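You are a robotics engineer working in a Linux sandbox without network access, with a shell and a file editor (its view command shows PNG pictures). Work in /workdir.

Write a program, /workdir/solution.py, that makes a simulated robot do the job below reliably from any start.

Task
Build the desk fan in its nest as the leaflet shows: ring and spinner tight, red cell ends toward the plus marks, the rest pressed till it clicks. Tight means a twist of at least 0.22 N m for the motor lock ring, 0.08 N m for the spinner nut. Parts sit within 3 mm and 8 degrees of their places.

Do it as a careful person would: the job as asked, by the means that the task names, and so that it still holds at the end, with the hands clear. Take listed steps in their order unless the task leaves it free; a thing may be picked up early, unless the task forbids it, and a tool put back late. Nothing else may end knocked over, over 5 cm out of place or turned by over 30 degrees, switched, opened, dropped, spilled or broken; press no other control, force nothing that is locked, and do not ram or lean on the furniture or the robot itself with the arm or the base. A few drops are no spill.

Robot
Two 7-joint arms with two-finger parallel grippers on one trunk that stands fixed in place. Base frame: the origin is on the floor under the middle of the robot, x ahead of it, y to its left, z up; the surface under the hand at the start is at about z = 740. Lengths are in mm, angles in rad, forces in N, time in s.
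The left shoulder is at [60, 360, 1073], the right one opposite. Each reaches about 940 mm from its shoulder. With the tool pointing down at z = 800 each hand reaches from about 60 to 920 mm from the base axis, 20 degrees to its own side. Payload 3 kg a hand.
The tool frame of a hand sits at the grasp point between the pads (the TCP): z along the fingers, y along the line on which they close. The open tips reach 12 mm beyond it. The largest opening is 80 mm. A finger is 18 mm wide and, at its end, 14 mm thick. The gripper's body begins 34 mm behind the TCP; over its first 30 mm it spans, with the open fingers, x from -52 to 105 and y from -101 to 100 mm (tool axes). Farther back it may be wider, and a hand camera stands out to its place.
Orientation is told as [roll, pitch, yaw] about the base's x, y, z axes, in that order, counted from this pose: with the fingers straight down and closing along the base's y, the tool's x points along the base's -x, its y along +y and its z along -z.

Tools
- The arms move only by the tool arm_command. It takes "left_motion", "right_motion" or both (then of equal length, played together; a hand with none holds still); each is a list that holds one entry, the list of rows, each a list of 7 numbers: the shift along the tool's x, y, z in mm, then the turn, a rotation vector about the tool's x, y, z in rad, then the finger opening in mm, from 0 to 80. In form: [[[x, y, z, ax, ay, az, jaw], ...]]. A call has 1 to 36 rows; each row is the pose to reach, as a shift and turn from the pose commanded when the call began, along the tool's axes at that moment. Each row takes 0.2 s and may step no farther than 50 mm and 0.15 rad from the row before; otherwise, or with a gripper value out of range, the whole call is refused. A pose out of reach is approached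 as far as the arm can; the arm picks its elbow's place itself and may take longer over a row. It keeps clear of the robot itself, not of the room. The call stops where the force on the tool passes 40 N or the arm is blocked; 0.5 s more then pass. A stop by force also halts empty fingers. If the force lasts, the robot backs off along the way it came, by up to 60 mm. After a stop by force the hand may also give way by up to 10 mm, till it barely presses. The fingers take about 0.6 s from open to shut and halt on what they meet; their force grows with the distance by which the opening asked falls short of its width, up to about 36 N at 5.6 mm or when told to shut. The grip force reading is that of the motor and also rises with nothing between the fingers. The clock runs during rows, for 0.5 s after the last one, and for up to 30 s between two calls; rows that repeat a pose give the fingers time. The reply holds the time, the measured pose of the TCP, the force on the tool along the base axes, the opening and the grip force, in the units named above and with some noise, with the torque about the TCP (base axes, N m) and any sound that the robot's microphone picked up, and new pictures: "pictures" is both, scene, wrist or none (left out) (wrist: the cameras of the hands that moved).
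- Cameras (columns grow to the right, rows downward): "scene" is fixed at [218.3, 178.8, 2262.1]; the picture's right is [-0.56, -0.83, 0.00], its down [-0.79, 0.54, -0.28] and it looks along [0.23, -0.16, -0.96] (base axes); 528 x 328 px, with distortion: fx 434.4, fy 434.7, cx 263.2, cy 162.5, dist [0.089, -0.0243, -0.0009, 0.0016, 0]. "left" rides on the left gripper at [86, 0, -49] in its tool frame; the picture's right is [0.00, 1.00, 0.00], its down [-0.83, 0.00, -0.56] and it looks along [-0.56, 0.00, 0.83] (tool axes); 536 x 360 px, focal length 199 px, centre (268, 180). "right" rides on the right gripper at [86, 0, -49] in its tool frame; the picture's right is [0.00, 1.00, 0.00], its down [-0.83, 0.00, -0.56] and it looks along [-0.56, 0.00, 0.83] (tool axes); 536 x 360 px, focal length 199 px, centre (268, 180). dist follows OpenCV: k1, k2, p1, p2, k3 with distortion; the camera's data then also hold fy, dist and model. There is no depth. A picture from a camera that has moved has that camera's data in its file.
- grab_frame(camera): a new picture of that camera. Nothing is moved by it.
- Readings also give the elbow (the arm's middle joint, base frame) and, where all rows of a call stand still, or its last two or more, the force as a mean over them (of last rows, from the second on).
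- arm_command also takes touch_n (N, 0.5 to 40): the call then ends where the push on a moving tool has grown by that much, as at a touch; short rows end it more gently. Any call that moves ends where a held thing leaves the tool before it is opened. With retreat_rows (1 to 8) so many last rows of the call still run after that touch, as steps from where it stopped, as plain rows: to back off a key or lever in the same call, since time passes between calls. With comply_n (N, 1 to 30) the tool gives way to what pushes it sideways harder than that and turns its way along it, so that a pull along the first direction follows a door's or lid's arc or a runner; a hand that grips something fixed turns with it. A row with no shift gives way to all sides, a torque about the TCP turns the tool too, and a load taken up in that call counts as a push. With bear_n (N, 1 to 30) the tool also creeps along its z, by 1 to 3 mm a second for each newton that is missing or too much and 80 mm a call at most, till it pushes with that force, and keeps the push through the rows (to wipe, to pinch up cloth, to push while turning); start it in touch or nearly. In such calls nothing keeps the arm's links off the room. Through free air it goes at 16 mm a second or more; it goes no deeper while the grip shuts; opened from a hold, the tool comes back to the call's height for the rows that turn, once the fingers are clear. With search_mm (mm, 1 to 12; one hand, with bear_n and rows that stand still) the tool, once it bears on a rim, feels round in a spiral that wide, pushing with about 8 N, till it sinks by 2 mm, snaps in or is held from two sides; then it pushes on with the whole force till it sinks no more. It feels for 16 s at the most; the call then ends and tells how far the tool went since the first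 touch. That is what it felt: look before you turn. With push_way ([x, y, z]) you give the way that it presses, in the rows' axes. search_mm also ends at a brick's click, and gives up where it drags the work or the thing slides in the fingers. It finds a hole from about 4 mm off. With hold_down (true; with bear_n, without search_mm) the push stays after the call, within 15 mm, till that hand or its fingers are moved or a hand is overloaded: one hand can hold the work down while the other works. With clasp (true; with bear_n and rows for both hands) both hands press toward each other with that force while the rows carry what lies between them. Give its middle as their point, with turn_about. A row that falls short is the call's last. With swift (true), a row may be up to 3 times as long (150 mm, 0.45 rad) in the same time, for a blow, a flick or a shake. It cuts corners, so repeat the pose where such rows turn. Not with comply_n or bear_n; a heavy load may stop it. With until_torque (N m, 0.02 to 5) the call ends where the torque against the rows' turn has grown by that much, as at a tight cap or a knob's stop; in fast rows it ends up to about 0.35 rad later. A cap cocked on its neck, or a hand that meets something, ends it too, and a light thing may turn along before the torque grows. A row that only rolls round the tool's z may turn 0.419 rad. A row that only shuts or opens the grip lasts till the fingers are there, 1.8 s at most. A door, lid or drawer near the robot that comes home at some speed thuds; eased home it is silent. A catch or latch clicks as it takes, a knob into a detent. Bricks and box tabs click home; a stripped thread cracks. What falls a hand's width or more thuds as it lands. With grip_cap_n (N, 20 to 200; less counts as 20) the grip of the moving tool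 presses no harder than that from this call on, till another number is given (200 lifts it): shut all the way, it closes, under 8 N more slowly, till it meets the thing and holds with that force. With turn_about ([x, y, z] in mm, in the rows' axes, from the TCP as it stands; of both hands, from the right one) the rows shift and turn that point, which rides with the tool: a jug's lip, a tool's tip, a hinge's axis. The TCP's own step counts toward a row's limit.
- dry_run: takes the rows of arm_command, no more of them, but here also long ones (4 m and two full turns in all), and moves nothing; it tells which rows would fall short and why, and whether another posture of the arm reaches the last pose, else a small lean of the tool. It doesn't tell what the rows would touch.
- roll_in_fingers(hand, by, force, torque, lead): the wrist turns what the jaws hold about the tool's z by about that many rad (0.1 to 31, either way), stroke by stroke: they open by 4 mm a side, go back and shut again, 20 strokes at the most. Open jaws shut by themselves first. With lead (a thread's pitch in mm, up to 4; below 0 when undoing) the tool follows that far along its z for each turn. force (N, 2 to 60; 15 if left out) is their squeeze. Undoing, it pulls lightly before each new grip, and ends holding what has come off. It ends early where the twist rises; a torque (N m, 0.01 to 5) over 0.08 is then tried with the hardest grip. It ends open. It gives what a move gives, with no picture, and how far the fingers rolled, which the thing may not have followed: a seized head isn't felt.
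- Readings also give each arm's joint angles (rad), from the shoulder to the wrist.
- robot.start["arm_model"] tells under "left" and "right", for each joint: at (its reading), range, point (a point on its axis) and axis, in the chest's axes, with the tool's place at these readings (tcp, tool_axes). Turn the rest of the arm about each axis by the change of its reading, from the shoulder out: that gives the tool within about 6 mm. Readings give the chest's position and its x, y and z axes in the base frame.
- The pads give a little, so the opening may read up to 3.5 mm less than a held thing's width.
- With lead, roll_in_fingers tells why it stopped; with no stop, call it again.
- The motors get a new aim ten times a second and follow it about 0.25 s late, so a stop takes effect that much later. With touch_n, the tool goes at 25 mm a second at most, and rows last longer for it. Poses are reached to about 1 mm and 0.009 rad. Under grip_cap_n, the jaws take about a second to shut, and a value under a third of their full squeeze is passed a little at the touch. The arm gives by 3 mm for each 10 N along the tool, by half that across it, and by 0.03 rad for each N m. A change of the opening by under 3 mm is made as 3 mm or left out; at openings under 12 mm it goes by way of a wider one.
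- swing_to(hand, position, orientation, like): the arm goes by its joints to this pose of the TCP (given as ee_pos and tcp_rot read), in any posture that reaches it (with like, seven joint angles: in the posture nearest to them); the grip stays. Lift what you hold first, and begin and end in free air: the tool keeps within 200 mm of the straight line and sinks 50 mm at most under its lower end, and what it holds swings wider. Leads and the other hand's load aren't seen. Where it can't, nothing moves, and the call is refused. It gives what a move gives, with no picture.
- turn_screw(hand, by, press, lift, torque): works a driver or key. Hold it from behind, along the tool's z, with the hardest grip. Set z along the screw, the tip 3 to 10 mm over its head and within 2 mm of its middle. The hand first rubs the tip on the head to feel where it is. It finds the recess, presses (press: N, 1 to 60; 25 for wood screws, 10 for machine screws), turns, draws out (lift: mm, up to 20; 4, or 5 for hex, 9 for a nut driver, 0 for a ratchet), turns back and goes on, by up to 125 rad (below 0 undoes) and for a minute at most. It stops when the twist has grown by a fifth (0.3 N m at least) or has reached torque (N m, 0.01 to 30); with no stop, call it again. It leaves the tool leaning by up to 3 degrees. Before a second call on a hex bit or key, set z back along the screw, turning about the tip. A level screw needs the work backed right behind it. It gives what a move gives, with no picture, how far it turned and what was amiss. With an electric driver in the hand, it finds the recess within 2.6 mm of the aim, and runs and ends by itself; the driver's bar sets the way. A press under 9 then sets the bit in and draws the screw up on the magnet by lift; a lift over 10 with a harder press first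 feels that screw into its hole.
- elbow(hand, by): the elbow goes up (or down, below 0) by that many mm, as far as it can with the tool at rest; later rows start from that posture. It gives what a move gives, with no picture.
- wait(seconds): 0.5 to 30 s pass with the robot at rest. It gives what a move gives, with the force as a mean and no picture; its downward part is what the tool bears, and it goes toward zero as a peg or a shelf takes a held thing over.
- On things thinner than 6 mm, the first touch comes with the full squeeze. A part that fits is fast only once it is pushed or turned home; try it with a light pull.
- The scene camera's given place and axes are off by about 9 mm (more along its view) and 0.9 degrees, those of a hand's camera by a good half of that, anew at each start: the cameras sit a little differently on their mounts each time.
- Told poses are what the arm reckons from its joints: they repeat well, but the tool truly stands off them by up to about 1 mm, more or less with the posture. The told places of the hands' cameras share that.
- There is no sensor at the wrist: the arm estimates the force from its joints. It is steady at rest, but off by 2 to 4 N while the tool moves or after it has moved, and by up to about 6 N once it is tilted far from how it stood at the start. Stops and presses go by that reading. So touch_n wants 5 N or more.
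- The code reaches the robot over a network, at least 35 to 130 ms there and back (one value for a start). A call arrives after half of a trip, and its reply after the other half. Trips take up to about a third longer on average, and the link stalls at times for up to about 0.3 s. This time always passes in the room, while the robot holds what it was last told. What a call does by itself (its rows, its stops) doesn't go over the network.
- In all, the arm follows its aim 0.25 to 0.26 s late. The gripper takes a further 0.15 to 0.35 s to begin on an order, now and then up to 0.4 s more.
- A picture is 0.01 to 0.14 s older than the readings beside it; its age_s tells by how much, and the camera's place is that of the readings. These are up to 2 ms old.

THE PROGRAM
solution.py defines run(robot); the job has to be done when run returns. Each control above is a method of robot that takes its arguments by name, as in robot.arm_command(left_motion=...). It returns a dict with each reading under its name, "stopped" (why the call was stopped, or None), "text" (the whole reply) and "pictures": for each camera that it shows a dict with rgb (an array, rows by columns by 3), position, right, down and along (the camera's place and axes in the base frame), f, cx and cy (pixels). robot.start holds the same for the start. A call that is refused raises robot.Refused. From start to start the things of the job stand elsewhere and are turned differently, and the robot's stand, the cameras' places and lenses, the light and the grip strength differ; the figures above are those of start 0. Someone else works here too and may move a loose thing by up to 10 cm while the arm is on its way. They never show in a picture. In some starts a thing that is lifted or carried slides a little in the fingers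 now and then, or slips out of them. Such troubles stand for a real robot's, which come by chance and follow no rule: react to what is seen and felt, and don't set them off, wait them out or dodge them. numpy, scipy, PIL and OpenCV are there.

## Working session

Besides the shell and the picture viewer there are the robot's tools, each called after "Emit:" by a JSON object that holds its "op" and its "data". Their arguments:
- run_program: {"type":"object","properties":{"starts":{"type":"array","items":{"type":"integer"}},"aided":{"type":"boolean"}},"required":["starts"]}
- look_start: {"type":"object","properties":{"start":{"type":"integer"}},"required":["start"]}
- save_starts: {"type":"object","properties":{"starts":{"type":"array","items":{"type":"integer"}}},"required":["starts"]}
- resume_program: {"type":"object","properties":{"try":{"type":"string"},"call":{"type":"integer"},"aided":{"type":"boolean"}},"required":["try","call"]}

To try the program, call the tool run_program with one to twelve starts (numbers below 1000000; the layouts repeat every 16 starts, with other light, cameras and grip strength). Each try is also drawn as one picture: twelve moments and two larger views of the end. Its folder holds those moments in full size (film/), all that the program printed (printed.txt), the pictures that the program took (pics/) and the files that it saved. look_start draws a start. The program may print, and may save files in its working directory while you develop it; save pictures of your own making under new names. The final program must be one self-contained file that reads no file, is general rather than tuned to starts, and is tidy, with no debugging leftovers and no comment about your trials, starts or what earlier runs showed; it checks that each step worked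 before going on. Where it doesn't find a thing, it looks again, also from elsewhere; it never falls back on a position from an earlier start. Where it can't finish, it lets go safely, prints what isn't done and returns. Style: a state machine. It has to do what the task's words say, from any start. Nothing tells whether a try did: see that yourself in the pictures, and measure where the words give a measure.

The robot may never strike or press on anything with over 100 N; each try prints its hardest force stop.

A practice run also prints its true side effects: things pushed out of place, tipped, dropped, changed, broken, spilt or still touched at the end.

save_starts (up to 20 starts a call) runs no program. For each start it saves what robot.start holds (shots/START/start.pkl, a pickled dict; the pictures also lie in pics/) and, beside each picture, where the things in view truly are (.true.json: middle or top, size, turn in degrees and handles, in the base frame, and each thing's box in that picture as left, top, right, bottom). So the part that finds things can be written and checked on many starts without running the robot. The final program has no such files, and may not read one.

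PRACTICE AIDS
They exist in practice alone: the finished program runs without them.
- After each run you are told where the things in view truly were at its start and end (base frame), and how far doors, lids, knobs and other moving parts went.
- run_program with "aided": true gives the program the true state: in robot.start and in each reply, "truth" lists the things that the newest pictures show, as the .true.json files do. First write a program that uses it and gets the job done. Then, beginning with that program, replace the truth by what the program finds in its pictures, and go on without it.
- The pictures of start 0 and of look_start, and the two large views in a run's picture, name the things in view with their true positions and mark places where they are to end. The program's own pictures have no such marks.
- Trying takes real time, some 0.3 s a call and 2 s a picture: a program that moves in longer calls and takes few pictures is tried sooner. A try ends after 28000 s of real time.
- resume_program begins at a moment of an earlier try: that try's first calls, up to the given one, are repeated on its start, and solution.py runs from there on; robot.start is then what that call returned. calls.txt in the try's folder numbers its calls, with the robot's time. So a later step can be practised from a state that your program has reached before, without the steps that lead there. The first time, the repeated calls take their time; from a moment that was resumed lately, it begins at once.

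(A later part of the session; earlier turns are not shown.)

```bash
cd /workdir; cat src/p1_head.py src/p1k_kit.py src/p1s_steps.py src/p2_arm.py
```

```text
"""Builds the desk fan in its nest, step by step as the leaflet shows.

Lengths are in mm, angles in rad.  Heights named `tall`, `tip`, `seat` and the like count from
the table top; poses are in the robot's base frame.
"""
from contextlib import suppress
from dataclasses import dataclass, replace
from enum import Enum, auto
from functools import cached_property
from itertools import permutations, product

import cv2
import numpy as np
from scipy import ndimage
from scipy.optimize import least_squares
from scipy.spatial.transform import Rotation

PI = np.pi
UP = np.array([0.0, 0.0, 1.0])
TABLE = 740.0


class Setback(Exception):
    """A step did not go as meant; the job looks afresh and tries again."""


def spin(angle):
    """Rotation about the vertical."""
    c, s = np.cos(angle), np.sin(angle)
    return np.array([[c, -s, 0.0], [s, c, 0.0], [0.0, 0.0, 1.0]])


def heading(angle):
    return np.array([np.cos(angle), np.sin(angle), 0.0])


def wrap(angle, period=2 * PI):
    return (angle + period / 2) % period - period / 2


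def at_height(point, z):
    return np.array([point[0], point[1], z], float)


def apart(a, b):
    """Distance on the table."""
    return float(np.hypot(a[0] - b[0], a[1] - b[1]))


def lattice(xs, ys, zs):
    return np.array(list(product(np.atleast_1d(xs), np.atleast_1d(ys), np.atleast_1d(zs))), float)


def lathe(*profile, x=0.0, y=0.0):
    """Circles round an upright axis, each given by its radius and height."""
    turns = np.arange(32) * PI / 16
    return np.array([(x + r * np.cos(turn), y + r * np.sin(turn), z) for r, z in profile for turn in turns])


@dataclass(frozen=True)
class Pose:
    """Place and axes of a thing; a part's origin is the middle of its underside."""
    pos: np.ndarray
    rot: np.ndarray

    @property
    def yaw(self):
        return float(np.arctan2(self.rot[1, 0], self.rot[0, 0]))

    def point(self, local):
        return np.asarray(local, float) @ self.rot.T + self.pos

    def local(self, point):
        return (np.asarray(point, float) - self.pos) @ self.rot

    def then(self, other):
        return Pose(self.point(other.pos), self.rot @ other.rot)

    def inverse(self):
        return Pose(-self.pos @ self.rot, self.rot.T)

    def raised(self, by):
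        return Pose(self.pos + by * UP, self.rot)

    def turned(self, rotation, about):
        """The pose after a turn, given as a rotation vector, about a point."""
        rot = Rotation.from_rotvec(rotation).as_matrix()
        return Pose(about + rot @ (self.pos - about), rot @ self.rot)


# ---------------------------------------------------------------------------------------------
# The kit
# ---------------------------------------------------------------------------------------------

class Colour(Enum):
    """Ranges of log(red / green), of log(blue / green), and of brightness over the table's."""
    GREEN = (-1.8, -0.27), (-0.6, -0.115), (0, 2.2)
    TEAL = (-1.8, -0.3), (-0.115, -0.005), (0, 9)
    SKY = (-0.8, -0.25), (-0.005, 0.2), (0.5, 9)
    BLUE = (-2.5, -0.15), (0.2, 2), (0, 9)
    MINT = (-0.3, -0.1), (-0.115, 0.12), (1.45, 9)
    PINK = (0.14, 0.68), (-0.08, 0.22), (0, 9)
    RED = (0.68, 3), (-0.2, 0.7), (0, 9)
    ORANGE = (0.3, 1.5), (-3, -0.2), (0, 9)
    GOLD = (-0.22, 0.3), (-3, -0.2), (0, 9)
    BLACK = (-1.8, 0.17), (-0.6, 0.25), (0, 0.5)
    DARK = (-0.27, 0.14), (-0.2, 0.25), (0, 1.65)
    PALE = (-0.25, 0.14), (-0.2, 0.2), (1.45, 9)


GREEN, TEAL, SKY, BLUE, MINT, PINK, RED, ORANGE, GOLD, BLACK, DARK, PALE = Colour


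@dataclass(frozen=True, eq=False)
class Patch:
    """A convex piece of a part that stands out in pictures."""
    corners: np.ndarray
    colours: tuple = ()     # none for a hole, which is darker than what is round it
    facing: tuple = None    # the side from which a flat piece is seen
    filled: bool = True     # whether it has these colours throughout
    edged: bool = True      # whether they end at its outline


def face(radius, z, *colours):
    return Patch(lathe((radius, z)), colours, UP, edged=False)


def hole(radius, z, facing=UP, x=0.0, y=0.0):
    return Patch(lathe((radius, z), x=x, y=y), facing=facing, filled=False)


@dataclass(frozen=True)
class Grip:
    """A way to take a part."""
    width: float            # between the pads
    tip: float              # height of the fingertips over the part's underside
    flats: float = None     # tool yaw, from the part's own, that closes on its sides; None is any
    along: tuple = (0.0,)   # how far from its middle the TCP may be, across the closing line
    fits: bool = True       # whether the part can be fitted from this grip, or only moved
    cost: float = 0.0
    skew: float = 0.0       # the pads come askew by this angle and turn the part as they shut


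@dataclass(frozen=True, eq=False)
class Kind:
    """A kind of part as it rests on the table."""
    name: str
    half: tuple             # half length and half width of its footprint
    tall: float
    symmetry: float         # it is the same after this turn; 0 if it is round
    grips: tuple
    looks: tuple            # its patches; it is sought by the first
    fallen: int = 0         # quarter turns that it lies from upright

    @property
    def radius(self):
        return float(np.hypot(*self.half)) if self.half[0] != self.half[1] else self.half[0] + 22 * (self is GUARD)


def round_grips(width, tip):
    """The usual grip on a round part, and those for one that stands close to something."""
    return (Grip(width, tip), Grip(width, tip, along=(-4.0, 4.0), cost=1.0),
            Grip(width, tip + 4.5, along=(0.0, -4.0, 4.0), fits=False, cost=1.5))


def threaded_grips(width, tip, higher):
    return Grip(width, tip), Grip(width, higher, along=(0.0, -4.0, 4.0), fits=False, cost=1.0)


def lying(profile):
    """A turned shape with its axis along x, resting on its side."""
    return lathe(*profile)[:, [2, 1, 0]] + max(r for r, _ in profile) * UP


FOOT = -124.0               # the middle of the fan's foot, in x from its hub
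CORNERS = tuple(product((61.5, -61.5), repeat=2))
MOTOR_CAN = np.clip(lathe((17, 0), (17, 25)), (-14, -17, 0), (14, 17, 25))
MOTOR_BUSH = Patch(lathe((5, 25), (5, 29)), (GOLD,), filled=False)

MOTOR = Kind("fan motor", (14, 17), 58, PI,
             (Grip(28, 17, PI / 2), Grip(34, 17, 0.0, fits=False), Grip(6, 40, fits=False, cost=1.0)),
             (Patch(MOTOR_CAN[32:], (PALE, GOLD, DARK), UP), MOTOR_BUSH))
RING = Kind("motor lock ring", (26.5, 26.5), 20, 0, threaded_grips(52.5, 6, 12),
            (Patch(lathe((26.3, 0), (26.3, 20)), (DARK, BLACK)), hole(8.3, 20), hole(22.5, 0, -UP)))
PROPELLER = Kind("fan propeller", (61, 61), 21, 0, (Grip(32, 15.5),),
                 (Patch(lathe((59, 11)), (SKY, MINT), edged=False),
                  face(16, 21, SKY, MINT), hole(3.2, 21)))
NUT = Kind("spinner nut", (13, 13), 14, 0, threaded_grips(26, 4, 8),
           (Patch(lathe((12.8, 0), (12.8, 12), (11.5, 14)), (ORANGE, GOLD)), hole(3.3, 0, -UP)))
GUARD = Kind("front guard", (74, 74), 46, PI / 2, (Grip(42, 32),),
             (Patch(lathe((74, 0), (74, 8), (70, 16), (65, 20), (47, 29), (21, 40)), (PINK,), filled=False),
              *(Patch(lathe((9, 0), (9, 4), x=x, y=y), (PINK,), filled=False) for x, y in CORNERS),
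              *(hole(3.7, 4, x=x, y=y) for x, y in CORNERS)))
CAP = Kind("retaining cap", (8, 8), 13, 0, round_grips(16, 3),
           (Patch(lathe((8, 0), (8, 12), (7.2, 13)), (DARK, BLACK)), face(5, 13, DARK, PALE), hole(3.5, 0, -UP)))
CENTRE_CAP = Kind("centre cap", (15, 15), 9.5, 0, round_grips(30, 2.5)[:2],
                  (Patch(lathe((15, 0), (15, 7), (13.5, 9.5)), (PALE, DARK), filled=False),
                   face(9, 9.5, PALE), hole(10.5, 9.5), hole(4.5, 0, -UP)))
CELL = Kind("battery cell", (32.5, 9), 18, 2 * PI,
            (Grip(18, 6, 0.0), Grip(18, 6, 0.0, (0.0, -12.0, 12.0, -22.0, 22.0), False),
             Grip(65, 5, PI / 2, fits=False, cost=1.0),
             *(Grip(18, 6, 0.0, (0.0, -12.0, 12.0), False, 3.0, skew) for skew in (-0.45, 0.45))),
            (Patch(lying(((9, -32.5), (9, 31.5))), (BLUE, SKY, PINK, RED)),
             Patch(lying(((9, 22), (9, 31.5))), (PINK, RED), filled=False)))
BOARD = Kind("speed board", (21, 16), 32, PI, (Grip(6, 15), Grip(6, 21, fits=False, cost=1.0)),
             (Patch(lattice((-6.5, 6.5), (-6.5, 6.5), (2, 12)), (BLUE, SKY), filled=False),
              *(Patch(lathe((4.3, 2), x=x), (GOLD,), UP, filled=False) for x in (-16, 16))))
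COVER = Kind("foot cover", (100, 24), 20, PI,
             (Grip(48, 13, 0.0, (68.0,)), Grip(48, 10, 0.0, (0.0, -30.0, 30.0, -62.0, 62.0), False)),
             (Patch(lattice((-99.8, 99.8), (-23.8, 23.8), (0, 20)), (PINK,)), hole(4, 20)))
KNOB = Kind("speed knob", (12, 12), 15, 0, round_grips(24, 4),
            (Patch(lathe((11.8, 0), (11.8, 13.5), (10.8, 15)), (TEAL, MINT)), hole(3.2, 0, -UP)))
HOLDER = Kind("cell holder", (36, 26), 10, PI, (), (Patch(lattice((-36, 36), (-26, 26), (0, 6)), (DARK, BLACK)),))


def toppled(kind, quarters, roll=0.0, looks=None):
    """A part as it rests after quarter turns that first bring its top toward x."""
    looks = looks or [patch for patch in kind.looks if patch.edged]
    rot = Rotation.from_rotvec([0, quarters * PI / 2, 0]).as_matrix() @ spin(roll)
    body = looks[0].corners @ rot.T
    low, high = body.min(axis=0), body.max(axis=0)
    pose = Pose(-at_height((low + high) / 2, low[2]), rot)
    looks = tuple(replace(patch, corners=pose.point(patch.corners),
                          facing=None if patch.facing is None else rot @ patch.facing) for patch in looks)
    half, tall = np.round((high - low)[:2] / 2, 1), high[2] - low[2]
    grip = Grip(2 * half[1], max(2.0, tall / 2 - 7), 0.0 if quarters == 1 else None, fits=False)
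    return Kind(kind.name, tuple(half), tall, 2 * PI if quarters == 1 else 0, (grip,), looks, quarters)


MOTOR_SIDE = (Patch(MOTOR_CAN, (PALE, DARK), edged=False),     # its ends and its underside mirror the table
              Patch(MOTOR_CAN, (PALE, DARK), filled=False), MOTOR_BUSH,
              Patch(lathe((3, 29), (3, 58)), (PALE, DARK), filled=False))
KINDS = (MOTOR, RING, PROPELLER, NUT, GUARD, CAP, CENTRE_CAP, CELL, BOARD, COVER, KNOB, HOLDER,
         *(toppled(MOTOR, 1, roll, MOTOR_SIDE) for roll in (0, PI / 2)),
         *(toppled(kind, quarters) for kind in (RING, NUT, CAP, CENTRE_CAP, KNOB) for quarters in (1, 2)))


@dataclass(eq=False)
class Part:
    kind: Kind
    pose: Pose
    evidence: float = 1.0

    def covers(self, point, margin):
        offset = abs(self.pose.local(point)[:2])
        if self.kind.half[0] == self.kind.half[1]:
            return np.linalg.norm(offset) < self.kind.half[0] + margin
        return all(offset < np.add(self.kind.half, margin))


# ---------------------------------------------------------------------------------------------
# The leaflet's steps
# ---------------------------------------------------------------------------------------------

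@dataclass(frozen=True, eq=False)
class Step:
    """One part and its place in the body's frame: origin under the hub, foot toward -x."""
    kind: Kind
    place: tuple
    rim: float              # height of the part's underside when it rests on the rim of its place
    seat: float             # ... and when it is home
    turn: float = 0.0
    entry: float = 2.5      # it has found its way in once it has sunk so far below the rim
    push: float = 12.0      # the force with which it is put in
    press: float = 20.0     # ... and the most with which it is pressed home
    click: bool = False     # whether it is held by a catch
    thread: tuple = None    # pitch, tightening torque in N m, squeeze in N
    lean: float = 0.0       # the hand turns it so far about its own length, to keep off the guard
    shy: float = 0.0        # it comes down on a slant, from so far before its place, to pass the neck
    swings: bool = False    # it is held near one end, so it may swing in the fingers
    straddle: float = 0.0   # the opening of the fingers that press it, to either side of a shaft
    beside: float = 0.0     # ... or how far from its middle they press, along the foot

    @property
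    def inside(self):
        """The height over its seat below which the part has found its way in."""
        return self.rim - self.entry - self.seat


STEPS = (
    Step(MOTOR, (0, 0), 23, 9, PI / 2),
    Step(RING, (0, 0), 23, 16, push=6, press=8, thread=(2, 0.3, 30), straddle=22),
    Step(PROPELLER, (0, 0), 67, 38, straddle=13),
    Step(NUT, (0, 0), 67, 59, push=5, press=8, thread=(1, 0.12, 20)),
    Step(GUARD, (0, 0), 59, 46),
    # More force on a corner, or this much on a cap that has not slid down its post, would tip the body.
    *(Step(CAP, corner, 59, 50, entry=6.5, push=11.5, press=13, click=True) for corner in CORNERS),
    Step(CENTRE_CAP, (0, 0), 92, 87, push=14, click=True),
    *(Step(CELL, (FOOT, y), 24, 10, -PI / 2, push=6, press=22, click=True, lean=0.14) for y in (-59, 59)),
    Step(BOARD, (FOOT, 0), 22, 15, PI / 2),
    Step(COVER, (FOOT - 0.4, 0), 29, 16, PI / 2, push=8, press=30, click=True, shy=3, swings=True, beside=22),
    Step(KNOB, (FOOT, 0), 47, 37, push=14, press=25, click=True),
)


# ---------------------------------------------------------------------------------------------
# The arms
# ---------------------------------------------------------------------------------------------

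TOOL_DOWN = np.diag([-1.0, 1.0, -1.0])
TIP = 12.0                  # the fingertips reach so far beyond the TCP
LET_GO = 7.5                # the fingers open by so much to leave a part in its place
TRAVEL = TABLE + 150        # an empty hand passes over everything on the table at this height


def tool_at(pos, yaw, pitch=0.0):
    """A tool pose; a positive pitch raises the camera's side of the hand."""
    c, s = np.cos(pitch), np.sin(pitch)
    return Pose(np.asarray(pos, float), spin(yaw) @ np.array([[c, 0, s], [0, 1, 0], [-s, 0, c]]) @ TOOL_DOWN)


def tool_yaw(tool):
    return float(np.arctan2(-tool.rot[0, 1], tool.rot[1, 1]))


def tool_pitch(tool):
    return float(np.arctan2(tool.rot[2, 0], -tool.rot[2, 2]))


def alike(one, other, angle):
    """Whether two poses differ by less than this turn."""
    return np.trace(one.rot.T @ other.rot) > 1 + 2 * np.cos(angle)


class Link:
    """The robot and its latest reply."""

    def __init__(self, robot):
        self.robot = robot
        self.reply = robot.start
        self.clicks = 0

    def call(self, control, **arguments):
        try:
            self.reply = getattr(self.robot, control)(**arguments)
        except self.robot.Refused as refusal:
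            raise Setback(f"{control} was refused: {refusal}") from None
        heard = str(self.reply.get("heard", ""))
        self.clicks += ("snap" in heard or "click" in heard) - ("pop" in heard)
        return self.reply["stopped"] or ""


class Arm:
    def __init__(self, link, side):
        self.link, self.side = link, side
        self.sign = 1 if side == "left" else -1
        self.shoulder = np.add(link.reply["chest position"], link.reply["arm_model"][side]["point"][0])
        self.aim = self.pose    # the pose that was last commanded, as far as it is known
        self.jaw = 80.0
        self.perch = np.array([400, 560 * self.sign, TABLE + 310])      # where it is parked
        self.parked = False
        self.failures = 0       # in the present step; they make the other hand the better choice
        self.home = link.reply[f"{side}_joint angles"]
        self.mount = Pose(np.zeros(3), np.eye(3))   # its camera's true pose, from the told one
        self.white = np.ones(3, np.float32)         # the tint in which that camera shows grey

    def reading(self, name):
        return np.array(self.link.reply[f"{self.side}_{name}"], float)

    @property
    def pose(self):
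        return Pose(self.pos, Rotation.from_euler("xyz", self.reading("tcp_rot")).as_matrix() @ TOOL_DOWN)

    @property
    def pos(self):
        return self.reading("ee_pos")

    @property
    def opening(self):
        return float(self.reading("grip_width"))

    @property
    def twisted(self):
        """Whether the upper arm has wound itself round, which leaves the shoulder little range."""
        return abs(self.reading("joint angles")[2]) > 1.4

    def azimuth(self, pos):
        return np.arctan2(pos[1] - self.shoulder[1], pos[0] - self.shoulder[0])

    def easy_yaw(self, pos):
        """The tool's yaw at which the last joint stands in the middle of its range."""
        return self.azimuth(pos) - self.sign * PI / 4

    def wrist_turn(self, tool):
        return wrap(tool_yaw(tool) - self.easy_yaw(tool.pos))

    def turn_to(self, tool):
        """How far the wrist has to turn from the aim; its joint tells which way round it is wound."""
        wound = self.sign * (self.reading("joint angles")[6] + PI / 4)
        return self.wrist_turn(tool) - wound - wrap(self.wrist_turn(self.aim) - wound)

    def strain(self, tool):
        """0 for an easy pose, more toward the arm's limits, infinite beyond them."""
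        axis = tool.rot[:, 2]
        to_shoulder = self.shoulder - (tool.pos - 207 * axis)
        along = to_shoulder @ axis
        stretch = np.hypot(along, np.linalg.norm(to_shoulder - along * axis) - 88)
        turn = abs(self.wrist_turn(tool))
        if not 250 < stretch < 708 or turn > 2.6:
            return np.inf
        return max(0, stretch - 680) / 15 + max(0, 290 - stretch) / 20 + 2 * max(0, turn - 2.0)

    def path(self, goal, stride):
        """Poses from the aim to the goal, eased in and out, turning the way that the wrist allows."""
        start = self.aim
        turn = self.turn_to(goal) + self.azimuth(goal.pos) - self.azimuth(start.pos)
        lean = Rotation.from_matrix(start.rot.T @ spin(-turn) @ goal.rot).as_rotvec()
        need = max(np.linalg.norm(goal.pos - start.pos) / stride, (abs(turn) + np.linalg.norm(lean)) / 0.14)
        count = max(1, int(np.ceil(need)))
        pace = np.ones(count) if count < 3 else np.r_[0.35, 0.7, np.ones(count - 2), 0.7, 0.35]
        return [Pose(start.pos + (goal.pos - start.pos) * share,
                     spin(turn * share) @ start.rot @ Rotation.from_rotvec(lean * share).as_matrix())
                for share in np.cumsum(pace) / pace.sum()]

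    def call(self, control, **arguments):
        self.parked = False
        stopped = self.link.call(control, **arguments)
        if stopped or control != "arm_command":
            self.aim = self.pose
        if "left the tool" in stopped:
            raise Setback("the part slipped out of the fingers")
        return stopped

    def play(self, poses, look=False, **options):
        steps = [self.aim.inverse().then(pose) for pose in poses]
        rows = [[*map(float, np.r_[step.pos, Rotation.from_matrix(step.rot).as_rotvec()]), float(self.jaw)]
                for step in steps]
        if look:
            options["pictures"] = "wrist"
        stopped = self.call("arm_command", **{f"{self.side}_motion": [rows]}, **options)
        if not stopped:
            # The arm ends up to a millimetre off its aim, so a small gap is only partly believed.
            aim, pose = poses[-1], self.pose
            gap, twist = pose.pos - aim.pos, Rotation.from_matrix(aim.rot.T @ pose.rot).as_rotvec()
            trust = 1.0 if np.linalg.norm(gap) > 2 or np.linalg.norm(twist) > 0.02 else 0.3
            self.aim = Pose(aim.pos + trust * gap, aim.rot @ Rotation.from_rotvec(trust * twist).as_matrix())
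        return stopped

    def move(self, goal, jaw=None, stride=45.0, look=False, touch=None):
        """Moves in a straight line; with `touch`, tells whether it ended at one."""
        if jaw is not None:
            self.jaw = min(jaw, 80.0)
        options = {"touch_n": touch} if touch else {}
        for _ in range(4):
            poses = self.path(goal, stride)
            count = min(len(poses), 20 if abs(self.turn_to(goal)) > 1.6 else 35)
            last = count == len(poses)
            stopped = self.play(poses[:count] + poses[-1:] * (look and last), look and last, **options)
            if stopped and not touch:
                raise Setback(f"the {self.side} hand was stopped: {stopped}")
            if stopped or last and np.linalg.norm(self.pos - goal.pos) < 6 and alike(self.pose, goal, 0.06):
                return bool(stopped)
        raise Setback(f"the {self.side} hand does not get where it should")

    def lift(self, by, stride=25.0):
        self.move(self.aim.raised(by), stride=stride)

    def rise(self, z, stride=45.0):
        if self.aim.pos[2] < z - 1:
            self.lift(z - self.aim.pos[2], stride)

    def travel(self, goal, jaw, terrain, look=False):
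        """Takes the empty hand to a pose, by way of free air unless it is near and the way is clear."""
        if (apart(goal.pos, self.pos) > 90 or not alike(self.aim, goal, 0.32)
                or any(terrain.crowding(*stance) > 2 for stance in product(self.path(goal, 10), (self.jaw, jaw)))):
            self.rise(TRAVEL)
            if goal.pos[2] < TRAVEL - 5:
                self.move(goal.raised(TRAVEL - goal.pos[2]), jaw)
        self.move(goal, jaw, look=look)

    def grip(self, jaw):
        self.jaw = min(jaw, 80.0)
        self.play([self.aim] * 3)

    def bear(self, force, rows, look=False):
        """Pushes straight down with this force."""
        way = [float(v) for v in -UP @ self.aim.rot]
        self.play([self.aim] * rows, look, bear_n=force, push_way=way)
        self.aim = self.aim.raised(self.pos[2] - self.aim.pos[2])

    def withdraw(self):
        """Lets go, rises to free air and takes an easy posture there."""
        if self.twisted or not self.parked:
            self.grip(self.opening + LET_GO)
            with suppress(Setback):     # a joint may be at its end; the swing frees it
                self.park()
            if self.pos[2] < TRAVEL - 65:
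                raise Setback(f"the {self.side} hand does not get clear of the table")
            self.call("swing_to", hand=self.side, position=self.perch.tolist(), orientation=[0, 0, 0], like=self.home)
            self.parked = True

    def park(self):
        if not self.parked:
            self.rise(TRAVEL + 40)
            self.move(tool_at(self.perch, 0.0), jaw=80)
            self.parked = True
```

```bash
cd /workdir; cat src/p3_map.py src/p4_plan.py
```

```text
# ---------------------------------------------------------------------------------------------
# The map's grid
# ---------------------------------------------------------------------------------------------

CELL_SIZE = 2.5
MAP_CORNER = np.array([150.0, -800.0])
MAP_SHAPE = (400, 680)


def cells(points):
    index = np.rint((np.asarray(points)[..., :2] - MAP_CORNER) / CELL_SIZE).astype(int)
    return np.clip(index, 0, np.array(MAP_SHAPE) - 1)


def cell_point(index):
    return np.insert(np.asarray(index) * CELL_SIZE + MAP_CORNER, 2, TABLE, axis=-1)


GRID = cell_point(np.moveaxis(np.indices(MAP_SHAPE), 0, -1))


# ---------------------------------------------------------------------------------------------
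# Room for the hand
# ---------------------------------------------------------------------------------------------

HAND_BODY = np.vstack([
    lattice(np.linspace(-19, 19, 5), np.linspace(-100, 100, 21), -35),
    lattice((-23, 23), np.linspace(-103, 103, 21), (-42, -53, -64, -75)),
    lattice((-53, -42, -31), np.linspace(-20, 20, 5), (-47, -62, -77)),
    lattice(np.linspace(30, 104, 9), np.linspace(-18, 18, 5), -44),
    lattice(114, (-18, 0, 18), -68),
    lathe((55, -110), (55, -200))[::2], lathe((94, -122))])
FINGER = np.vstack([lattice((-9, -3, 3, 9), (0, 7, 14), TIP), lattice((-9, 0, 9), (15,), -4),
                    lattice((-10, 0, 10), (20,), -14), lattice((-11, 0, 11), (26,), -25)])


def finger_points(jaw):
    finger = FINGER + [0, jaw / 2, 0]
    return np.vstack([finger, finger * [1, -1, 1]])


def post(radius, tall, x=0.0, y=0.0):
    return (x, y, 0, 0, radius, tall)


def slab(x0, x1, half_width, tall, y=0.0):
    return ((x0 + x1) / 2, y, (x1 - x0) / 2, half_width, 0, tall)


DOME = ((74.5, 8), (72, 14), (69, 18), (64, 22), (56, 26), (47, 30), (35, 33), (21.5, 40), (4, 46))


def bulk(kind):
    """A part as upright blocks: x, y, half length, half width, rounding, height."""
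    if kind is GUARD:
        return [*(post(*ring) for ring in DOME), *(post(10, 4, x, y) for x, y in CORNERS)]
    if kind is MOTOR:
        return [slab(-14, 14, 17, 25), post(5, 58)]
    if kind is BOARD:
        return [slab(-21, 21, 16, 12), post(3, 32)]
    if kind.half[0] == kind.half[1]:
        return [post(kind.half[0], kind.tall)]
    return [slab(-kind.half[0], kind.half[0], kind.half[1], kind.tall)]


def fan_bulk(done):
    """The nest and the fan, as far as the steps `done` have built it."""
    blocks = [slab(-165, 70, 115, 6), slab(FOOT - 24, FOOT + 24, 100, 16), slab(FOOT - 12, FOOT + 12, 12, 26, -88),
              slab(FOOT - 12, FOOT + 12, 12, 26, 88), slab(FOOT + 25, 0, 19, 40), post(74.5, 46),
              *(slab(-158, -90, 10, 15, y) for y in (-72, 72)), slab(FOOT - 10, FOOT + 10, 110, 15),
              *(post(10, 46, x, y) for x, y in CORNERS), *(post(3.5, 59, x, y) for x, y in CORNERS)]
    for step in done:
        if step.kind is GUARD:
            blocks += [(*block[:5], block[5] + step.seat) for block in bulk(GUARD)]
        elif step.kind is CELL:
            blocks.append(slab(FOOT - 9, FOOT + 9, 32.5, step.seat + CELL.tall, step.place[1]))
        elif step.kind is COVER:
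            blocks.append(slab(FOOT - 24, FOOT + 24, 100, step.seat + COVER.tall))
        else:
            radius = 3 if step.kind in (MOTOR, BOARD) else step.kind.half[0]
            blocks.append(post(radius, step.seat + step.kind.tall, *step.place))
    return blocks


class Clutter:
    """Things that are no part of the kit, as layers: their tops, and each cell's distance from them."""

    def __init__(self, heights=np.zeros(MAP_SHAPE)):
        levels = (0, 14, 30, 45, 60, 78, 98, 118, 145, 175, 205, 240, 270)
        layers = [(top, heights > floor) for floor, top in zip(levels, levels[1:]) if (heights > floor).any()]
        self.tops = [top for top, _ in layers]
        self.gaps = np.zeros((*MAP_SHAPE, len(layers)), np.float32)
        for index, (_, layer) in enumerate(layers):
            self.gaps[..., index] = ndimage.distance_transform_edt(~layer) * CELL_SIZE


class Terrain:
    """What stands on the table."""

    def __init__(self, clutter, fan, done, parts):
        self.clutter = clutter
        rows = []
        for pose, blocks in [(fan, fan_bulk(done))] + [(part.pose, bulk(part.kind)) for part in parts]:
            for x, y, *shape in blocks:
                rows.append([*pose.point([x, y, 0])[:2], np.cos(pose.yaw), np.sin(pose.yaw), *shape])
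        self.blocks = np.array(rows)
        self.tops = np.r_[self.blocks[:, 7], clutter.tops]

    def gaps(self, points):
        """The level distance from each point to each thing."""
        x, y, cos, sin, length, width, rounding, _ = self.blocks.T
        dx, dy = points[:, :1] - x, points[:, 1:2] - y
        along, across = abs(dx * cos + dy * sin), abs(dy * cos - dx * sin)
        beyond = np.hypot(np.maximum(along - length, 0), np.maximum(across - width, 0))
        return np.hstack([np.maximum(beyond - rounding, 0), self.clutter.gaps[tuple(cells(points).T)]])

    def clearance(self, points):
        over = np.maximum(points[:, 2:] - TABLE - self.tops, 0)
        return float(np.hypot(self.gaps(points), over).min())

    def crowding(self, tool, jaw=None):
        """0 for a hand with room round it, more for a tight spot, infinite if it would touch."""
        points = tool.point(HAND_BODY)
        body = min(self.clearance(points), points[:, 2].min() - TABLE)
        fingers = np.inf if jaw is None else self.clearance(tool.point(finger_points(jaw)))
        if body < 2 or fingers < 1.5:
            return np.inf
        return 5 * max(0, 1 - body / 14) ** 2 + 4 * max(0, 1 - fingers / 7) ** 2

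    def highest(self, start, end, radius):
        """The top of whatever lies within `radius` of a line."""
        near = self.gaps(np.linspace(start, end, 60)).min(axis=0) < radius
        return float(self.tops[near].max(initial=0))


# ---------------------------------------------------------------------------------------------
# Choosing grips
# ---------------------------------------------------------------------------------------------

@dataclass
class Plan:
    """How a hand takes a part, and where it puts it: in its place, or down for another grip."""
    arm: Arm
    part: Part
    grip: Grip
    tool: Pose
    jaw: float
    cost: float
    goal: Pose = None
    final: bool = True

    def moved_to(self, pose):
        """The tool's pose with the part at this one."""
        squared = self.part.pose.turned(self.grip.skew * UP, self.tool.pos)
        return pose.then(squared.inverse().then(self.tool))


PITCHES = (0.0, -0.13, 0.13, -0.24, 0.26, 0.45, 0.65)
TIPPING = (-0.5, 0.85)      # the farthest that the hand can pitch with its fingertips on the table
TURNS = wrap(np.arange(24) * PI / 12)


def effort(arm, tool):
    """The strain of coming down to a pose."""
    return arm.strain(tool) + arm.strain(tool.raised(50))


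def picks(arms, part, terrain, pitches=PITCHES, fitting=False):
    """The ways in which a part can be taken, easiest first."""
    found = []
    for grip in part.kind.grips:
        if fitting and not grip.fits:
            continue
        yaws = part.pose.yaw + (TURNS if grip.flats is None else grip.flats + grip.skew + np.array([0, PI]))
        span = grip.width + 25 * abs(grip.skew)
        for pitch in pitches:
            lift = grip.tip + TIP * np.cos(pitch) + 9 * abs(np.sin(pitch))
            for yaw, along in ((yaw, along) for yaw in yaws for along in grip.along):
                tool = tool_at(part.pose.pos + lift * UP + along * heading(yaw - grip.skew), yaw, pitch)
                efforts = [effort(arm, tool) for arm in arms]
                if min(efforts) == np.inf:
                    continue
                jaw = min(80.0, span + 16)
                crowding = terrain.crowding(tool, jaw)
                if crowding > 0:
                    crowding, jaw = min((crowding, jaw), (terrain.crowding(tool, span + 8) + 0.5, span + 8))
                cost = crowding + grip.cost + 8 * abs(pitch) + abs(along) / 60
                found += [Plan(arm, part, grip, tool, jaw, cost + extra + arm.failures ** 2 / 4)
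                          for arm, extra in zip(arms, efforts) if cost + extra < np.inf]
    return sorted(found, key=lambda plan: plan.cost)


def place_of(step, fan, turn=0.0):
    return fan.then(Pose(np.array([*step.place, step.seat]), spin(step.turn + turn)))


def stance_cost(plan, step, tool, terrain):
    """How well a tool pose suits a step."""
    cost = effort(plan.arm, tool) + (1.0 if step.thread else 0.2) * abs(plan.arm.wrist_turn(tool))
    if cost == np.inf:
        return cost
    if step.place == (0, 0):
        return cost + terrain.crowding(tool)
    return cost + 0.5 * terrain.crowding(tool.raised(6 if step.lean else 0), plan.grip.width + LET_GO)


def fitting_plan(arms, part, step, fans, terrain):
    """The easiest way to take the part straight to its place, or None."""
    kind, best, stances = part.kind, None, {}
    turns = np.arange(0, 2 * PI - 0.01, kind.symmetry) if kind.symmetry else TURNS
    for pick in picks(arms, part, terrain, PITCHES[:1 if step.thread else 5], fitting=True):
        if best and pick.cost > best.cost:
            break
        arm, fan = pick.arm, fans[pick.arm]
        for turn in turns:
            goal = place_of(step, fan, turn)
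            goal = goal.turned(-step.lean * fan.rot[:, 1], goal.pos + kind.tall / 2 * UP)
            end = pick.moved_to(goal)
            key = (arm, *np.round(end.rot[:, 0], 2), *np.round(end.pos / 3))
            if key not in stances:
                stances[key] = stance_cost(pick, step, end, terrain)
            cost = pick.cost + stances[key] + 0.15 * abs(arm.wrist_turn(end) - arm.wrist_turn(pick.tool))
            if cost < (best.cost if best else np.inf):
                best = replace(pick, goal=goal, cost=cost)
    return best


def righting_plan(arms, part, terrain):
    """The easiest way to tip a fallen part most of a quarter turn toward upright, or None."""
    ways = []
    for pick in picks(arms, part, terrain, TIPPING):
        end = tool_at(pick.tool.pos, tool_yaw(pick.tool), sum(TIPPING) - tool_pitch(pick.tool))
        goal = end.then(pick.tool.inverse().then(part.pose))
        drop = TABLE - np.vstack([end.point(FINGER), goal.point(part.kind.looks[0].corners)])[:, 2].min()
        cost = pick.cost + effort(pick.arm, end.raised(drop)) + terrain.crowding(end.raised(drop), pick.jaw)
        if cost < np.inf and (part.kind.fallen == 2 or goal.rot[2, 0] > 0):
            ways.append(replace(pick, goal=goal.raised(drop), cost=cost, final=False))
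    return min(ways, key=lambda way: way.cost, default=None)


def onward_plan(arms, part, step, fans, terrain):
    return righting_plan(arms, part, terrain) if part.kind.fallen else fitting_plan(arms, part, step, fans, terrain)


def free_spots(arms, part, terrain, table):
    """Places on the table with room for the part and the hand, best first."""
    spots = cell_point(np.argwhere(table[::8, ::8]) * 8)
    room = terrain.gaps(spots).min(axis=1) - part.kind.radius
    ranked = []
    for spot, spare in zip(spots[room > 15], room[room > 15]):
        strain = min(arm.strain(tool_at(spot + 20 * UP, arm.azimuth(spot))) for arm in arms)
        if strain < np.inf:
            ranked.append((strain + apart(spot, part.pose.pos) / 400 + max(0, 90 - spare) / 30, spot))
    return sorted(ranked, key=lambda entry: entry[0])


def relay_plan(arms, part, step, fans, terrain, table):
    """A way to move the part to a free spot from where it can be taken to its place, or None."""
    kind = part.kind
    options = picks(arms, part, terrain)
    options = [pick for arm in arms for pick in [pick for pick in options if pick.arm is arm][:6]]
    places = {arm: place_of(step, fans[arm]).pos + 25 * UP for arm in arms}
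    fitters = [arm for arm in arms if arm.strain(tool_at(places[arm], arm.azimuth(places[arm]))) < 2] or arms
    best, tried = None, 0
    for spot_cost, spot in free_spots(fitters, part, terrain, table):
        if not options or tried == 30 or best and (tried >= 4 or spot_cost > best.cost):
            break
        ways = []
        for pick, turn in ((pick, turn) for pick in options for turn in TURNS[::2]):
            goal = Pose(spot, spin(part.pose.yaw + turn))
            end = pick.moved_to(goal)
            cost = pick.cost + spot_cost + effort(pick.arm, end) + 0.15 * abs(turn)
            if cost < np.inf:
                cost += terrain.crowding(end, min(80.0, pick.grip.width + 16))
                ways.append(replace(pick, goal=goal, cost=cost, final=False))
        onward = {}
        for way in sorted(ways, key=lambda way: way.cost):
            if way.cost >= (best.cost if best else np.inf):
                break
            key = round(way.goal.yaw, 2) if kind.symmetry else 0
            if key not in onward:
                onward[key] = onward_plan(fitters, Part(kind, way.goal), step, fans, terrain)
                if onward[key] and way.cost + onward[key].cost < (best.cost if best else np.inf):
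                    best = replace(way, cost=way.cost + onward[key].cost)
        tried += bool(onward)
    return best


def best_plan(arms, part, step, fans, terrain, table):
    """The part goes straight to its place, unless it is much easier by way of a free spot."""
    plan = onward_plan(arms, part, step, fans, terrain)
    if plan is None or plan.cost > 7:
        relay = relay_plan(arms, part, step, fans, terrain, table)
        if relay and (plan is None or relay.cost + 4 < plan.cost):
            return relay
    return plan


def pressing_pose(arm, spot, yaws, terrain):
    """The easiest pose in which the fingertips, or their lower edge, lie on a spot."""
    tools = []
    for yaw, pitch in product(yaws, PITCHES[:5]):
        rot = tool_at(spot, yaw, pitch).rot
        tools.append(Pose(spot - rot @ [-8 * np.sign(pitch), 0, TIP], rot))
    return min(tools, key=lambda tool: effort(arm, tool) + terrain.crowding(tool) + 12 * abs(tool_pitch(tool))
               + 0.2 * abs(arm.turn_to(tool)))
```

```bash
cd /workdir; cat src/p9_job.py
```

```text
# ---------------------------------------------------------------------------------------------
# The job
# ---------------------------------------------------------------------------------------------

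class State(Enum):
    LOCATE = auto()         # find the fan's body
    CALIBRATE = auto()      # find how each hand's camera sits, from the body's marks
    SURVEY = auto()         # map the table
    INSPECT = auto()        # see from all sides whether a part has fallen over
    CHOOSE = auto()         # plan the next part's grip
    MEASURE = auto()        # see where the body now stands in its nest
    APPROACH = auto()       # see the part from close by
    PICK = auto()
    CARRY = auto()
    SET_DOWN = auto()       # put it on the table, for another grip
    INSERT = auto()
    SCREW = auto()
    PRESS = auto()          # press it home and feel that it is there
    SIGHT = auto()          # see that the guard's lugs are on their posts
    TAKE_OUT = auto()       # bring a part that has stuck back to the table
    RECOVER = auto()
    FINISH = auto()


OVERVIEW = 290.0            # the hand passes over the leaflet at this height
REACH = 860.0               # from a shoulder, on the table
MOST_SETBACKS = 6           # in one step
MOST_CHOICES = 25
CALIBRATION_LOOKS = (       # wrist turn, pitch, distance beyond the foot's middle, height
    (0.0, 0.0, 70, 150), (0.0, 0.0, -20, 75), (1.1, 0.0, 20, 110), (2.2, 0.0, -10, 75), (2.2, 0.0, 60, 140),
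    (-1.1, 0.0, 20, 110), (-2.2, 0.0, 60, 140), (-2.2, 0.0, -10, 75))
INSPECTION_LOOKS = ((-2.3, 0), (-1.15, 0), (0.0, 0), (0.0, 70), (1.15, 0), (2.3, 0))    # wrist turn, distance beyond
PROBES = (np.zeros(3), *(reach * heading(2 * PI * (index + reach) / count)
                         for reach, count in ((1.2, 6), (2.3, 10)) for index in range(count)))


class Job:
    def __init__(self, robot):
        self.link = Link(robot)
        self.arms = [Arm(self.link, side) for side in ("left", "right")]
        self.fans = {}          # the body's pose, as each arm reckons it
        self.calibrated = False
        self.parts, self.clutter, self.table = [], Clutter(), None
        self.done = []
        self.plan = None
        self.hold = None        # the held part's pose in the tool's frame
        self.resume = None      # the state that goes on with a part that was left in its place
        self.high = 0.0         # how far over its seat that part was last felt
        self.measurer = None    # the arm that has seen the body since it was last touched
        self.upset = None       # the name of the part that may have fallen over
        self.doubted = []       # places where a close look did not bear out the survey
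        self.surveys = self.setbacks = self.choices = 0

    @property
    def step(self):
        return STEPS[len(self.done)]

    @property
    def fan(self):
        return self.fans[self.arms[0]]

    def run(self):
        state = State.LOCATE
        while state is not State.FINISH:
            try:
                state = getattr(self, state.name.lower())()
            except Setback as setback:
                print(f"{self.step.kind.name}: {setback}")
                self.setbacks += 1
                if self.plan:
                    self.plan.arm.failures += 1
                state = State.RECOVER if self.setbacks <= MOST_SETBACKS + 2 else State.FINISH
        self.finish()

    # Looking

    def use(self, arm):
        for other in self.arms:
            if other is not arm:
                other.park()
        if arm.twisted:
            arm.withdraw()
        return arm

    def terrain(self, without=None):
        return Terrain(self.clutter, self.fan, self.done, [part for part in self.parts if part is not without])

    def look(self, arm, target, yaw, pitch, ahead, height):
        """A picture, if one can be had, with the TCP `height` over the target and up to `ahead` beyond it."""
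        terrain = self.terrain()
        for beyond in np.arange(ahead, -120, -10):
            tool = tool_at(target + beyond * heading(yaw) + height * UP, yaw, pitch)
            if arm.strain(tool) + terrain.crowding(tool, 80) < 4:
                arm.travel(tool, 80, terrain, look=True)
                return [View(arm)]
        return []

    def hover_height(self, part):
        return max(part.kind.tall + 32, self.terrain().highest(part.pose.pos, part.pose.pos, 60) + 25)

    def locate(self):
        for arm, (x, y) in product(self.arms, ((540, 80), (640, 240), (450, -60))):
            self.use(arm).move(tool_at([x, y * arm.sign, TABLE + OVERVIEW], 0.0, 0.3), jaw=80, look=True)
            fan = find_fan(View(arm))
            if fan:
                self.fans = dict.fromkeys(self.arms, fan)
                return State.CALIBRATE
        raise Setback("the fan's body is nowhere to be seen")

    def calibrate(self):
        for arm in self.arms:
            self.use(arm)
            fan, views = self.fan, []
            foot = fan.point([FOOT, 0, 0])
            for turn, *stance in CALIBRATION_LOOKS:
                views += self.look(arm, foot, arm.easy_yaw(foot) + turn, *stance)
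            views += self.look(arm, fan.pos, fan.yaw, 0.45, 30, 120)
            for marks, within in ((PLUS_MARKS, 20), (MARKS, 4), (MARKS, 2)):
                fan = measure_marks(views, fan, marks, within, calibrate=True)
                if fan is None:
                    raise Setback(f"the {arm.side} camera does not show the body's marks")
            self.fans[arm], arm.white = fan, white_of(views, fan)
        self.calibrated = True
        return State.SURVEY

    def survey(self):
        shift = 60 * min(self.surveys, 1) * heading(2.4 * self.surveys)
        self.surveys += 1
        views = []
        for arm in sorted(self.arms, key=lambda arm: arm.parked):
            self.use(arm).rise(TABLE + OVERVIEW - 70)
            for x, y in ((-200, 120), (0, 120), (0, 400), (-200, 400)):
                views += self.look(arm, self.fan.pos + shift + [x, y * arm.sign, 0], 0.0, 0.3, 0, OVERVIEW)
        names = {step.kind.name for step in STEPS[len(self.done):]} | {HOLDER.name}
        kinds = [kind for kind in KINDS if kind.name in names and (not kind.fallen or kind.name == self.upset)]
        self.parts, self.clutter, self.table = map_table(views, self.fan, self.done, kinds)
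        return State.INSPECT if any(kind.fallen for kind in kinds) else State.CHOOSE

    def inspect(self):
        kinds = [kind for kind in KINDS if kind.name == self.upset]
        for part in self.likely_parts():
            spot = part.pose.pos
            arm = self.use(min(self.arms, key=lambda arm: abs(apart(arm.shoulder, spot) - 520)))
            views = []
            for turn, ahead in INSPECTION_LOOKS:
                views += self.look(arm, spot, arm.easy_yaw(spot) + turn, 0.0, ahead, self.hover_height(part))
            found = best_match(views, kinds, spot)
            if found:
                part.kind, part.pose, part.evidence = found.kind, found.pose, found.evidence
        return State.CHOOSE

    def measure(self):
        """The body has some play in its nest, so it is seen afresh, at first from the yaw of the step."""
        plan = self.plan
        arm, fan = plan.arm, self.fans[plan.arm]
        filled = [step.place[1] for step in self.done if step.kind is CELL]
        marks = [mark for mark in PLUS_MARKS + MINUS_MARKS if all(abs(mark.point[1] - y) > 33 for y in filled)]
        spot = fan.point([FOOT, np.mean([mark.point[1] for mark in marks] or self.done[-1].place[1]), 0])
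        others = [(arm.easy_yaw(spot) + turn, 12) for turn in (0.0, 1.2, -1.2)]
        for yaw, within in [(tool_yaw(plan.moved_to(plan.goal)), 3), *others]:
            if marks:
                seen = measure_marks(self.look(arm, spot, yaw, 0.0, 20, 120), fan, marks, within)
            else:
                seen = measure_by_part(self.look(arm, spot, yaw, 0.0, 65, 85), fan, self.done[-1])
            if seen:
                break
        else:
            raise Setback("the fan's body is not where it was")
        shift = seen.then(fan.inverse())
        self.fans = {other: shift.then(pose) for other, pose in self.fans.items()}
        plan.goal, self.measurer = shift.then(plan.goal), arm
        return State.APPROACH

    def approach(self):
        plan = self.plan
        arm, part = plan.arm, plan.part
        was, kind = part.pose, part.kind
        height = self.hover_height(part)
        pitch = 0.0 if kind.fallen else tool_pitch(plan.tool)
        views = self.look(arm, was.pos, tool_yaw(plan.tool), pitch, 60, height + 10)
        arm.travel(plan.tool.raised(TABLE + height - plan.tool.pos[2]), 80, self.terrain(), look=True)
        found = best_match(views + [View(arm)], [kind], was.pos)
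        if found is None:
            self.doubted.append(was.pos)
            raise Setback("it is not where it was seen")
        # Which way a fallen part points was better seen from all sides.
        turn = wrap(found.pose.yaw - was.yaw, PI if kind.fallen else kind.symmetry) if kind.symmetry else 0.0
        part.pose = Pose(found.pose.pos, spin(turn) @ was.rot)
        plan.tool = part.pose.then(was.inverse().then(plan.tool))
        clear = self.terrain(without=part).crowding(plan.tool, plan.jaw) < np.inf
        return State.PICK if clear and abs(turn) < 0.2 else State.CHOOSE

    # Planning

    def likely_parts(self):
        """The things within reach that look like the step's part, the likeliest first."""
        parts = [part for part in self.parts if part.kind.name == self.step.kind.name
                 and any(apart(part.pose.pos, arm.shoulder) < REACH for arm in self.arms)]
        doubtful = [part for part in parts if any(apart(part.pose.pos, spot) < 8 for spot in self.doubted)]
        return sorted(parts, key=lambda part: (part in doubtful, -part.evidence))

    def choose(self):
        step = self.step
        self.choices += 1
        if self.choices > MOST_CHOICES:
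            raise Setback("no grip leads to its place")
        parts = self.likely_parts()
        if not parts:
            raise Setback("it is nowhere to be seen")
        wanted = sum(other.kind is step.kind for other in STEPS[len(self.done):])
        place = self.fan.point([*step.place, 0])
        for part in sorted(parts[:wanted], key=lambda part: apart(part.pose.pos, place)):
            self.plan = best_plan(self.arms, part, step, self.fans, self.terrain(without=part), self.table)
            if self.plan:
                arm = self.use(self.plan.arm)
                return State.MEASURE if self.plan.final and arm is not self.measurer else State.APPROACH
        raise Setback("no hand can take it")

    # Handling

    def descend(self, tool):
        """Brings the open fingers down round the part."""
        for above in (5, 0):
            if self.plan.arm.move(tool.raised(above), stride=5, touch=12):
                raise Setback("the fingers met something on their way down")

    def grasp(self):
        arm = self.plan.arm
        arm.grip(0)
        if abs(arm.opening + 1 - self.plan.grip.width) > 2.5:
            raise Setback(f"the fingers shut to {arm.opening:.0f} mm, not on the part")

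    def pick(self):
        plan = self.plan
        arm, part, grip = plan.arm, plan.part, plan.grip
        arm.move(plan.tool.raised(part.kind.tall - grip.tip + 6), plan.jaw, stride=20)
        self.descend(plan.tool)
        self.grasp()
        # The pads have drawn the part to their middle, and squared it if it has flat sides.
        tool = arm.pose
        along = heading(tool_yaw(tool))
        turn = 0 if grip.flats is None else wrap(tool_yaw(tool) - part.pose.yaw - grip.flats, PI)
        pose = part.pose.turned(turn * UP, tool.pos)
        part.pose = Pose(at_height(tool.pos + along * (along @ (pose.pos - tool.pos)), pose.pos[2]), pose.rot)
        plan.tool, self.hold = tool, tool.inverse().then(part.pose)
        return State.CARRY

    def lower(self, height, **how):
        """Brings the held part this far over its goal."""
        return self.plan.arm.move(self.plan.goal.raised(height).then(self.hold.inverse()), **how)

    def height(self):
        """How far the held part is over its goal."""
        return self.plan.arm.pose.point(self.hold.pos)[2] - self.plan.goal.pos[2]

    def held_pose(self):
        """The held part's pose, as the latest picture shows it."""
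        arm = self.plan.arm
        pose = swung(View(arm), self.plan.part.kind, arm.pose.then(self.hold))
        if pose is None:
            raise Setback("it has slid in the fingers")
        return pose

    def carry(self):
        plan = self.plan
        arm, part = plan.arm, plan.part
        start = arm.pose.point(self.hold.pos)
        terrain = self.terrain(without=part)
        hand = arm.pose.point(HAND_BODY)[:, 2].min() - start[2]
        clear = max(terrain.highest(start, plan.goal.pos, part.kind.radius + 25) + 12,
                    terrain.highest(start, plan.goal.pos, 125) + 18 - hand, start[2] - TABLE + 15, 50)
        arm.lift(TABLE + clear - start[2], stride=20)
        self.lower(TABLE + clear - plan.goal.pos[2], stride=35)
        return State.INSERT if plan.final else State.SET_DOWN

    def let_go(self, wider):
        arm, self.hold = self.plan.arm, None
        arm.grip(self.plan.grip.width + wider)
        arm.lift(max(30, self.plan.part.kind.tall - self.plan.grip.tip + 10), stride=12)

    def set_down(self):
        self.lower(14, stride=15)
        self.lower(-1.5, stride=2.5, touch=6)
        self.let_go(min(16, self.plan.jaw - self.plan.grip.width))
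        part, goal = self.plan.part, self.plan.goal
        part.pose = Pose(at_height(goal.pos, TABLE), spin(goal.yaw))
        return State.RECOVER if part.kind.fallen else State.CHOOSE

    def insert(self):
        """Lowers the part into its place; where it rests on the rim, it is lifted and tried a little aside."""
        plan, step = self.plan, self.step
        arm, place, rim = plan.arm, plan.goal, step.rim - step.seat
        self.link.clicks, self.measurer, self.resume = 0, None, State.PRESS
        plan.goal = Pose(place.pos - step.shy * self.fan.rot[:, 0], place.rot)
        self.lower(rim + 16, stride=15, look=step.swings)
        if step.swings:
            self.hold = arm.pose.inverse().then(self.held_pose())
        for offset in PROBES:
            plan.goal = Pose(place.pos + offset, place.rot)
            if self.lower(rim + 3, stride=4, touch=9):
                raise Setback("it meets something above its place")
            if not step.thread:
                self.lower(7 if step.kind is CELL else 0, stride=2.5, touch=7)
            arm.bear(min(step.push, 8), rows=10 if step.thread else 6, look=step.swings)
            if step.swings and self.held_pose().pos[2] - place.pos[2] > rim - 5:
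                raise Setback("it has caught on something and swung in the fingers")
            if self.height() > rim + 2.5:
                raise Setback("it meets something above its place")
            if step.thread:     # it may have caught by now, and lifting it would lift the body
                self.high = step.inside
                return State.SCREW
            if self.height() < step.inside + 1.2 and step.push > 8 and self.link.clicks <= 0:
                arm.bear(step.push, rows=8)
            if self.height() < step.inside or self.link.clicks > 0:
                home = self.height() < 1.5
                self.let_go(LET_GO)
                return self.accomplish() if home and self.link.clicks > 0 else State.PRESS
            self.lower(rim + 3, stride=5)
        raise Setback("it does not go into its place")

    def reach_round(self):
        """Brings the open fingers back to the part that was left in its place."""
        plan = self.plan
        tool = plan.moved_to(plan.goal).raised(self.high)
        plan.arm.travel(tool.raised(40), plan.grip.width + LET_GO, self.terrain(without=plan.part))
        self.descend(tool)

    def roll(self, by, **options):
        """Turns the part on its thread, and tells whether that ended before the whole angle."""
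        plan = self.plan
        arm, (lead, _, squeeze) = plan.arm, self.step.thread
        if self.hold is None:   # the hand creeps up or down over the strokes, so it is set level with the part again
            level = plan.moved_to(plan.goal).raised(self.high)
            arm.move(Pose(at_height(arm.pos, level.pos[2]), level.rot))
        self.hold, self.high = None, np.clip(self.high - lead * by / (2 * PI), 0, self.step.inside)
        stopped = arm.call("roll_in_fingers", hand=arm.side, by=by, force=squeeze, lead=lead if by > 0 else -lead,
                           **options)
        arm.jaw = 0 if stopped and by < 0 else plan.grip.width + 13
        if stopped and by > 0 and "twist" not in stopped:
            raise Setback(stopped)
        return bool(stopped)

    def screw(self):
        """The part counts as tight when the twist has been reached twice."""
        step, stops = self.step, 0
        if self.hold is None:
            self.reach_round()
        self.resume = State.SCREW
        for _ in range(10):
            stops += self.roll(3 * PI, torque=step.thread[1])
            if stops == 2:
                break
        self.plan.arm.lift(30, stride=12)
        return State.PRESS if stops == 2 else State.TAKE_OUT

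    def press(self):
        """The fingertips feel for the part's top, and press harder while it is too high or has not clicked."""
        plan, step = self.plan, self.step
        arm, fan = plan.arm, self.fans[plan.arm]
        terrain = self.terrain(without=plan.part)
        for side in (1, -1, 1):
            spot = fan.point([step.place[0], step.place[1] + side * step.beside, step.seat + step.kind.tall])
            tool = pressing_pose(arm, spot, (tool_yaw(arm.aim), fan.yaw), terrain)
            arm.travel(tool.raised(step.rim - step.seat + 8 if step.straddle else 22), step.straddle, terrain)
            arm.move(tool.raised(9), stride=7, touch=9)
            for force, rows in ((8, 10), (step.press, 8)):
                arm.bear(force, rows)
                high, clicked = arm.pos[2] - tool.pos[2], self.link.clicks > 0
                missing = high < (-2.2 if force <= 8 and not clicked else -3.6)
                home = not missing and high < 2.2 and (clicked or not step.click)
                if home or missing or high > step.inside + 1:
                    break
            arm.lift(30, stride=12)
            if home:
                return State.SIGHT if step.kind is GUARD else self.accomplish()
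            if missing:
                self.resume = None
                raise Setback("it is not in its place")
        if high >= 2.2 and not clicked:
            self.high = 3 if step.swings else high
            return State.TAKE_OUT
        print(f"{step.kind.name}: pressed, but", f"it stands {high:.0f} mm high" if clicked else "no click was heard")
        return self.accomplish()

    def sight(self):
        """The guard also sinks to its seat with its lugs beside the posts, which only a picture tells."""
        arm = self.plan.arm
        place, yaw = place_of(self.step, self.fans[arm]), tool_yaw(arm.aim)
        for turn in (0.0, 0.8, -0.8):
            seen = examine(self.look(arm, place.pos, yaw + turn, 0.0, 10, 85), GUARD, place.pos)
            if seen.evidence > 1:
                self.high = 0
                askew = abs(wrap(seen.pose.yaw - place.yaw, GUARD.symmetry)) > 0.06
                return State.TAKE_OUT if askew else self.accomplish()
        raise Setback("it is not to be seen in its place")

    def accomplish(self):
        self.parts.remove(self.plan.part)
        self.done.append(self.step)
        self.plan = self.resume = None
        self.setbacks = self.choices = 0
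        for arm in self.arms:
            arm.failures = 0
        return State.FINISH if len(self.done) == len(STEPS) else State.CHOOSE

    # Setbacks and the end

    def take_out(self):
        plan = self.plan
        self.reach_round()
        if self.step.thread and not any(self.roll(-3 * PI) for _ in range(8)):
            raise Setback("it does not come off its thread")
        self.grasp()
        self.hold = plan.tool.inverse().then(plan.part.pose)
        raise Setback("it does not sit right, and is taken out again")

    def recover(self):
        """What is still held goes back to where it was taken, and both arms go to free air."""
        plan = self.plan
        if self.hold is not None and plan.arm.opening > plan.grip.width - 4:
            plan.goal, plan.final, self.resume = plan.part.pose, False, None
            self.carry()
            self.set_down()
        self.hold, self.upset = None, self.step.kind.name
        for arm in self.arms:
            arm.withdraw()
        if self.setbacks > MOST_SETBACKS:
            return State.FINISH
        return self.resume or (State.SURVEY if self.calibrated else State.LOCATE)

    def finish(self):
        for arm in self.arms:
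            try:
                if self.hold is not None and arm is self.plan.arm:
                    arm.bear(5, rows=24)
                arm.withdraw()
                arm.park()
            except Setback as setback:
                print(setback)
        missing = [step.kind.name for step in STEPS[len(self.done):]]
        print("Not done: " + ", ".join(missing) if missing else "The fan is built.")


def run(robot):
    Job(robot).run()
```

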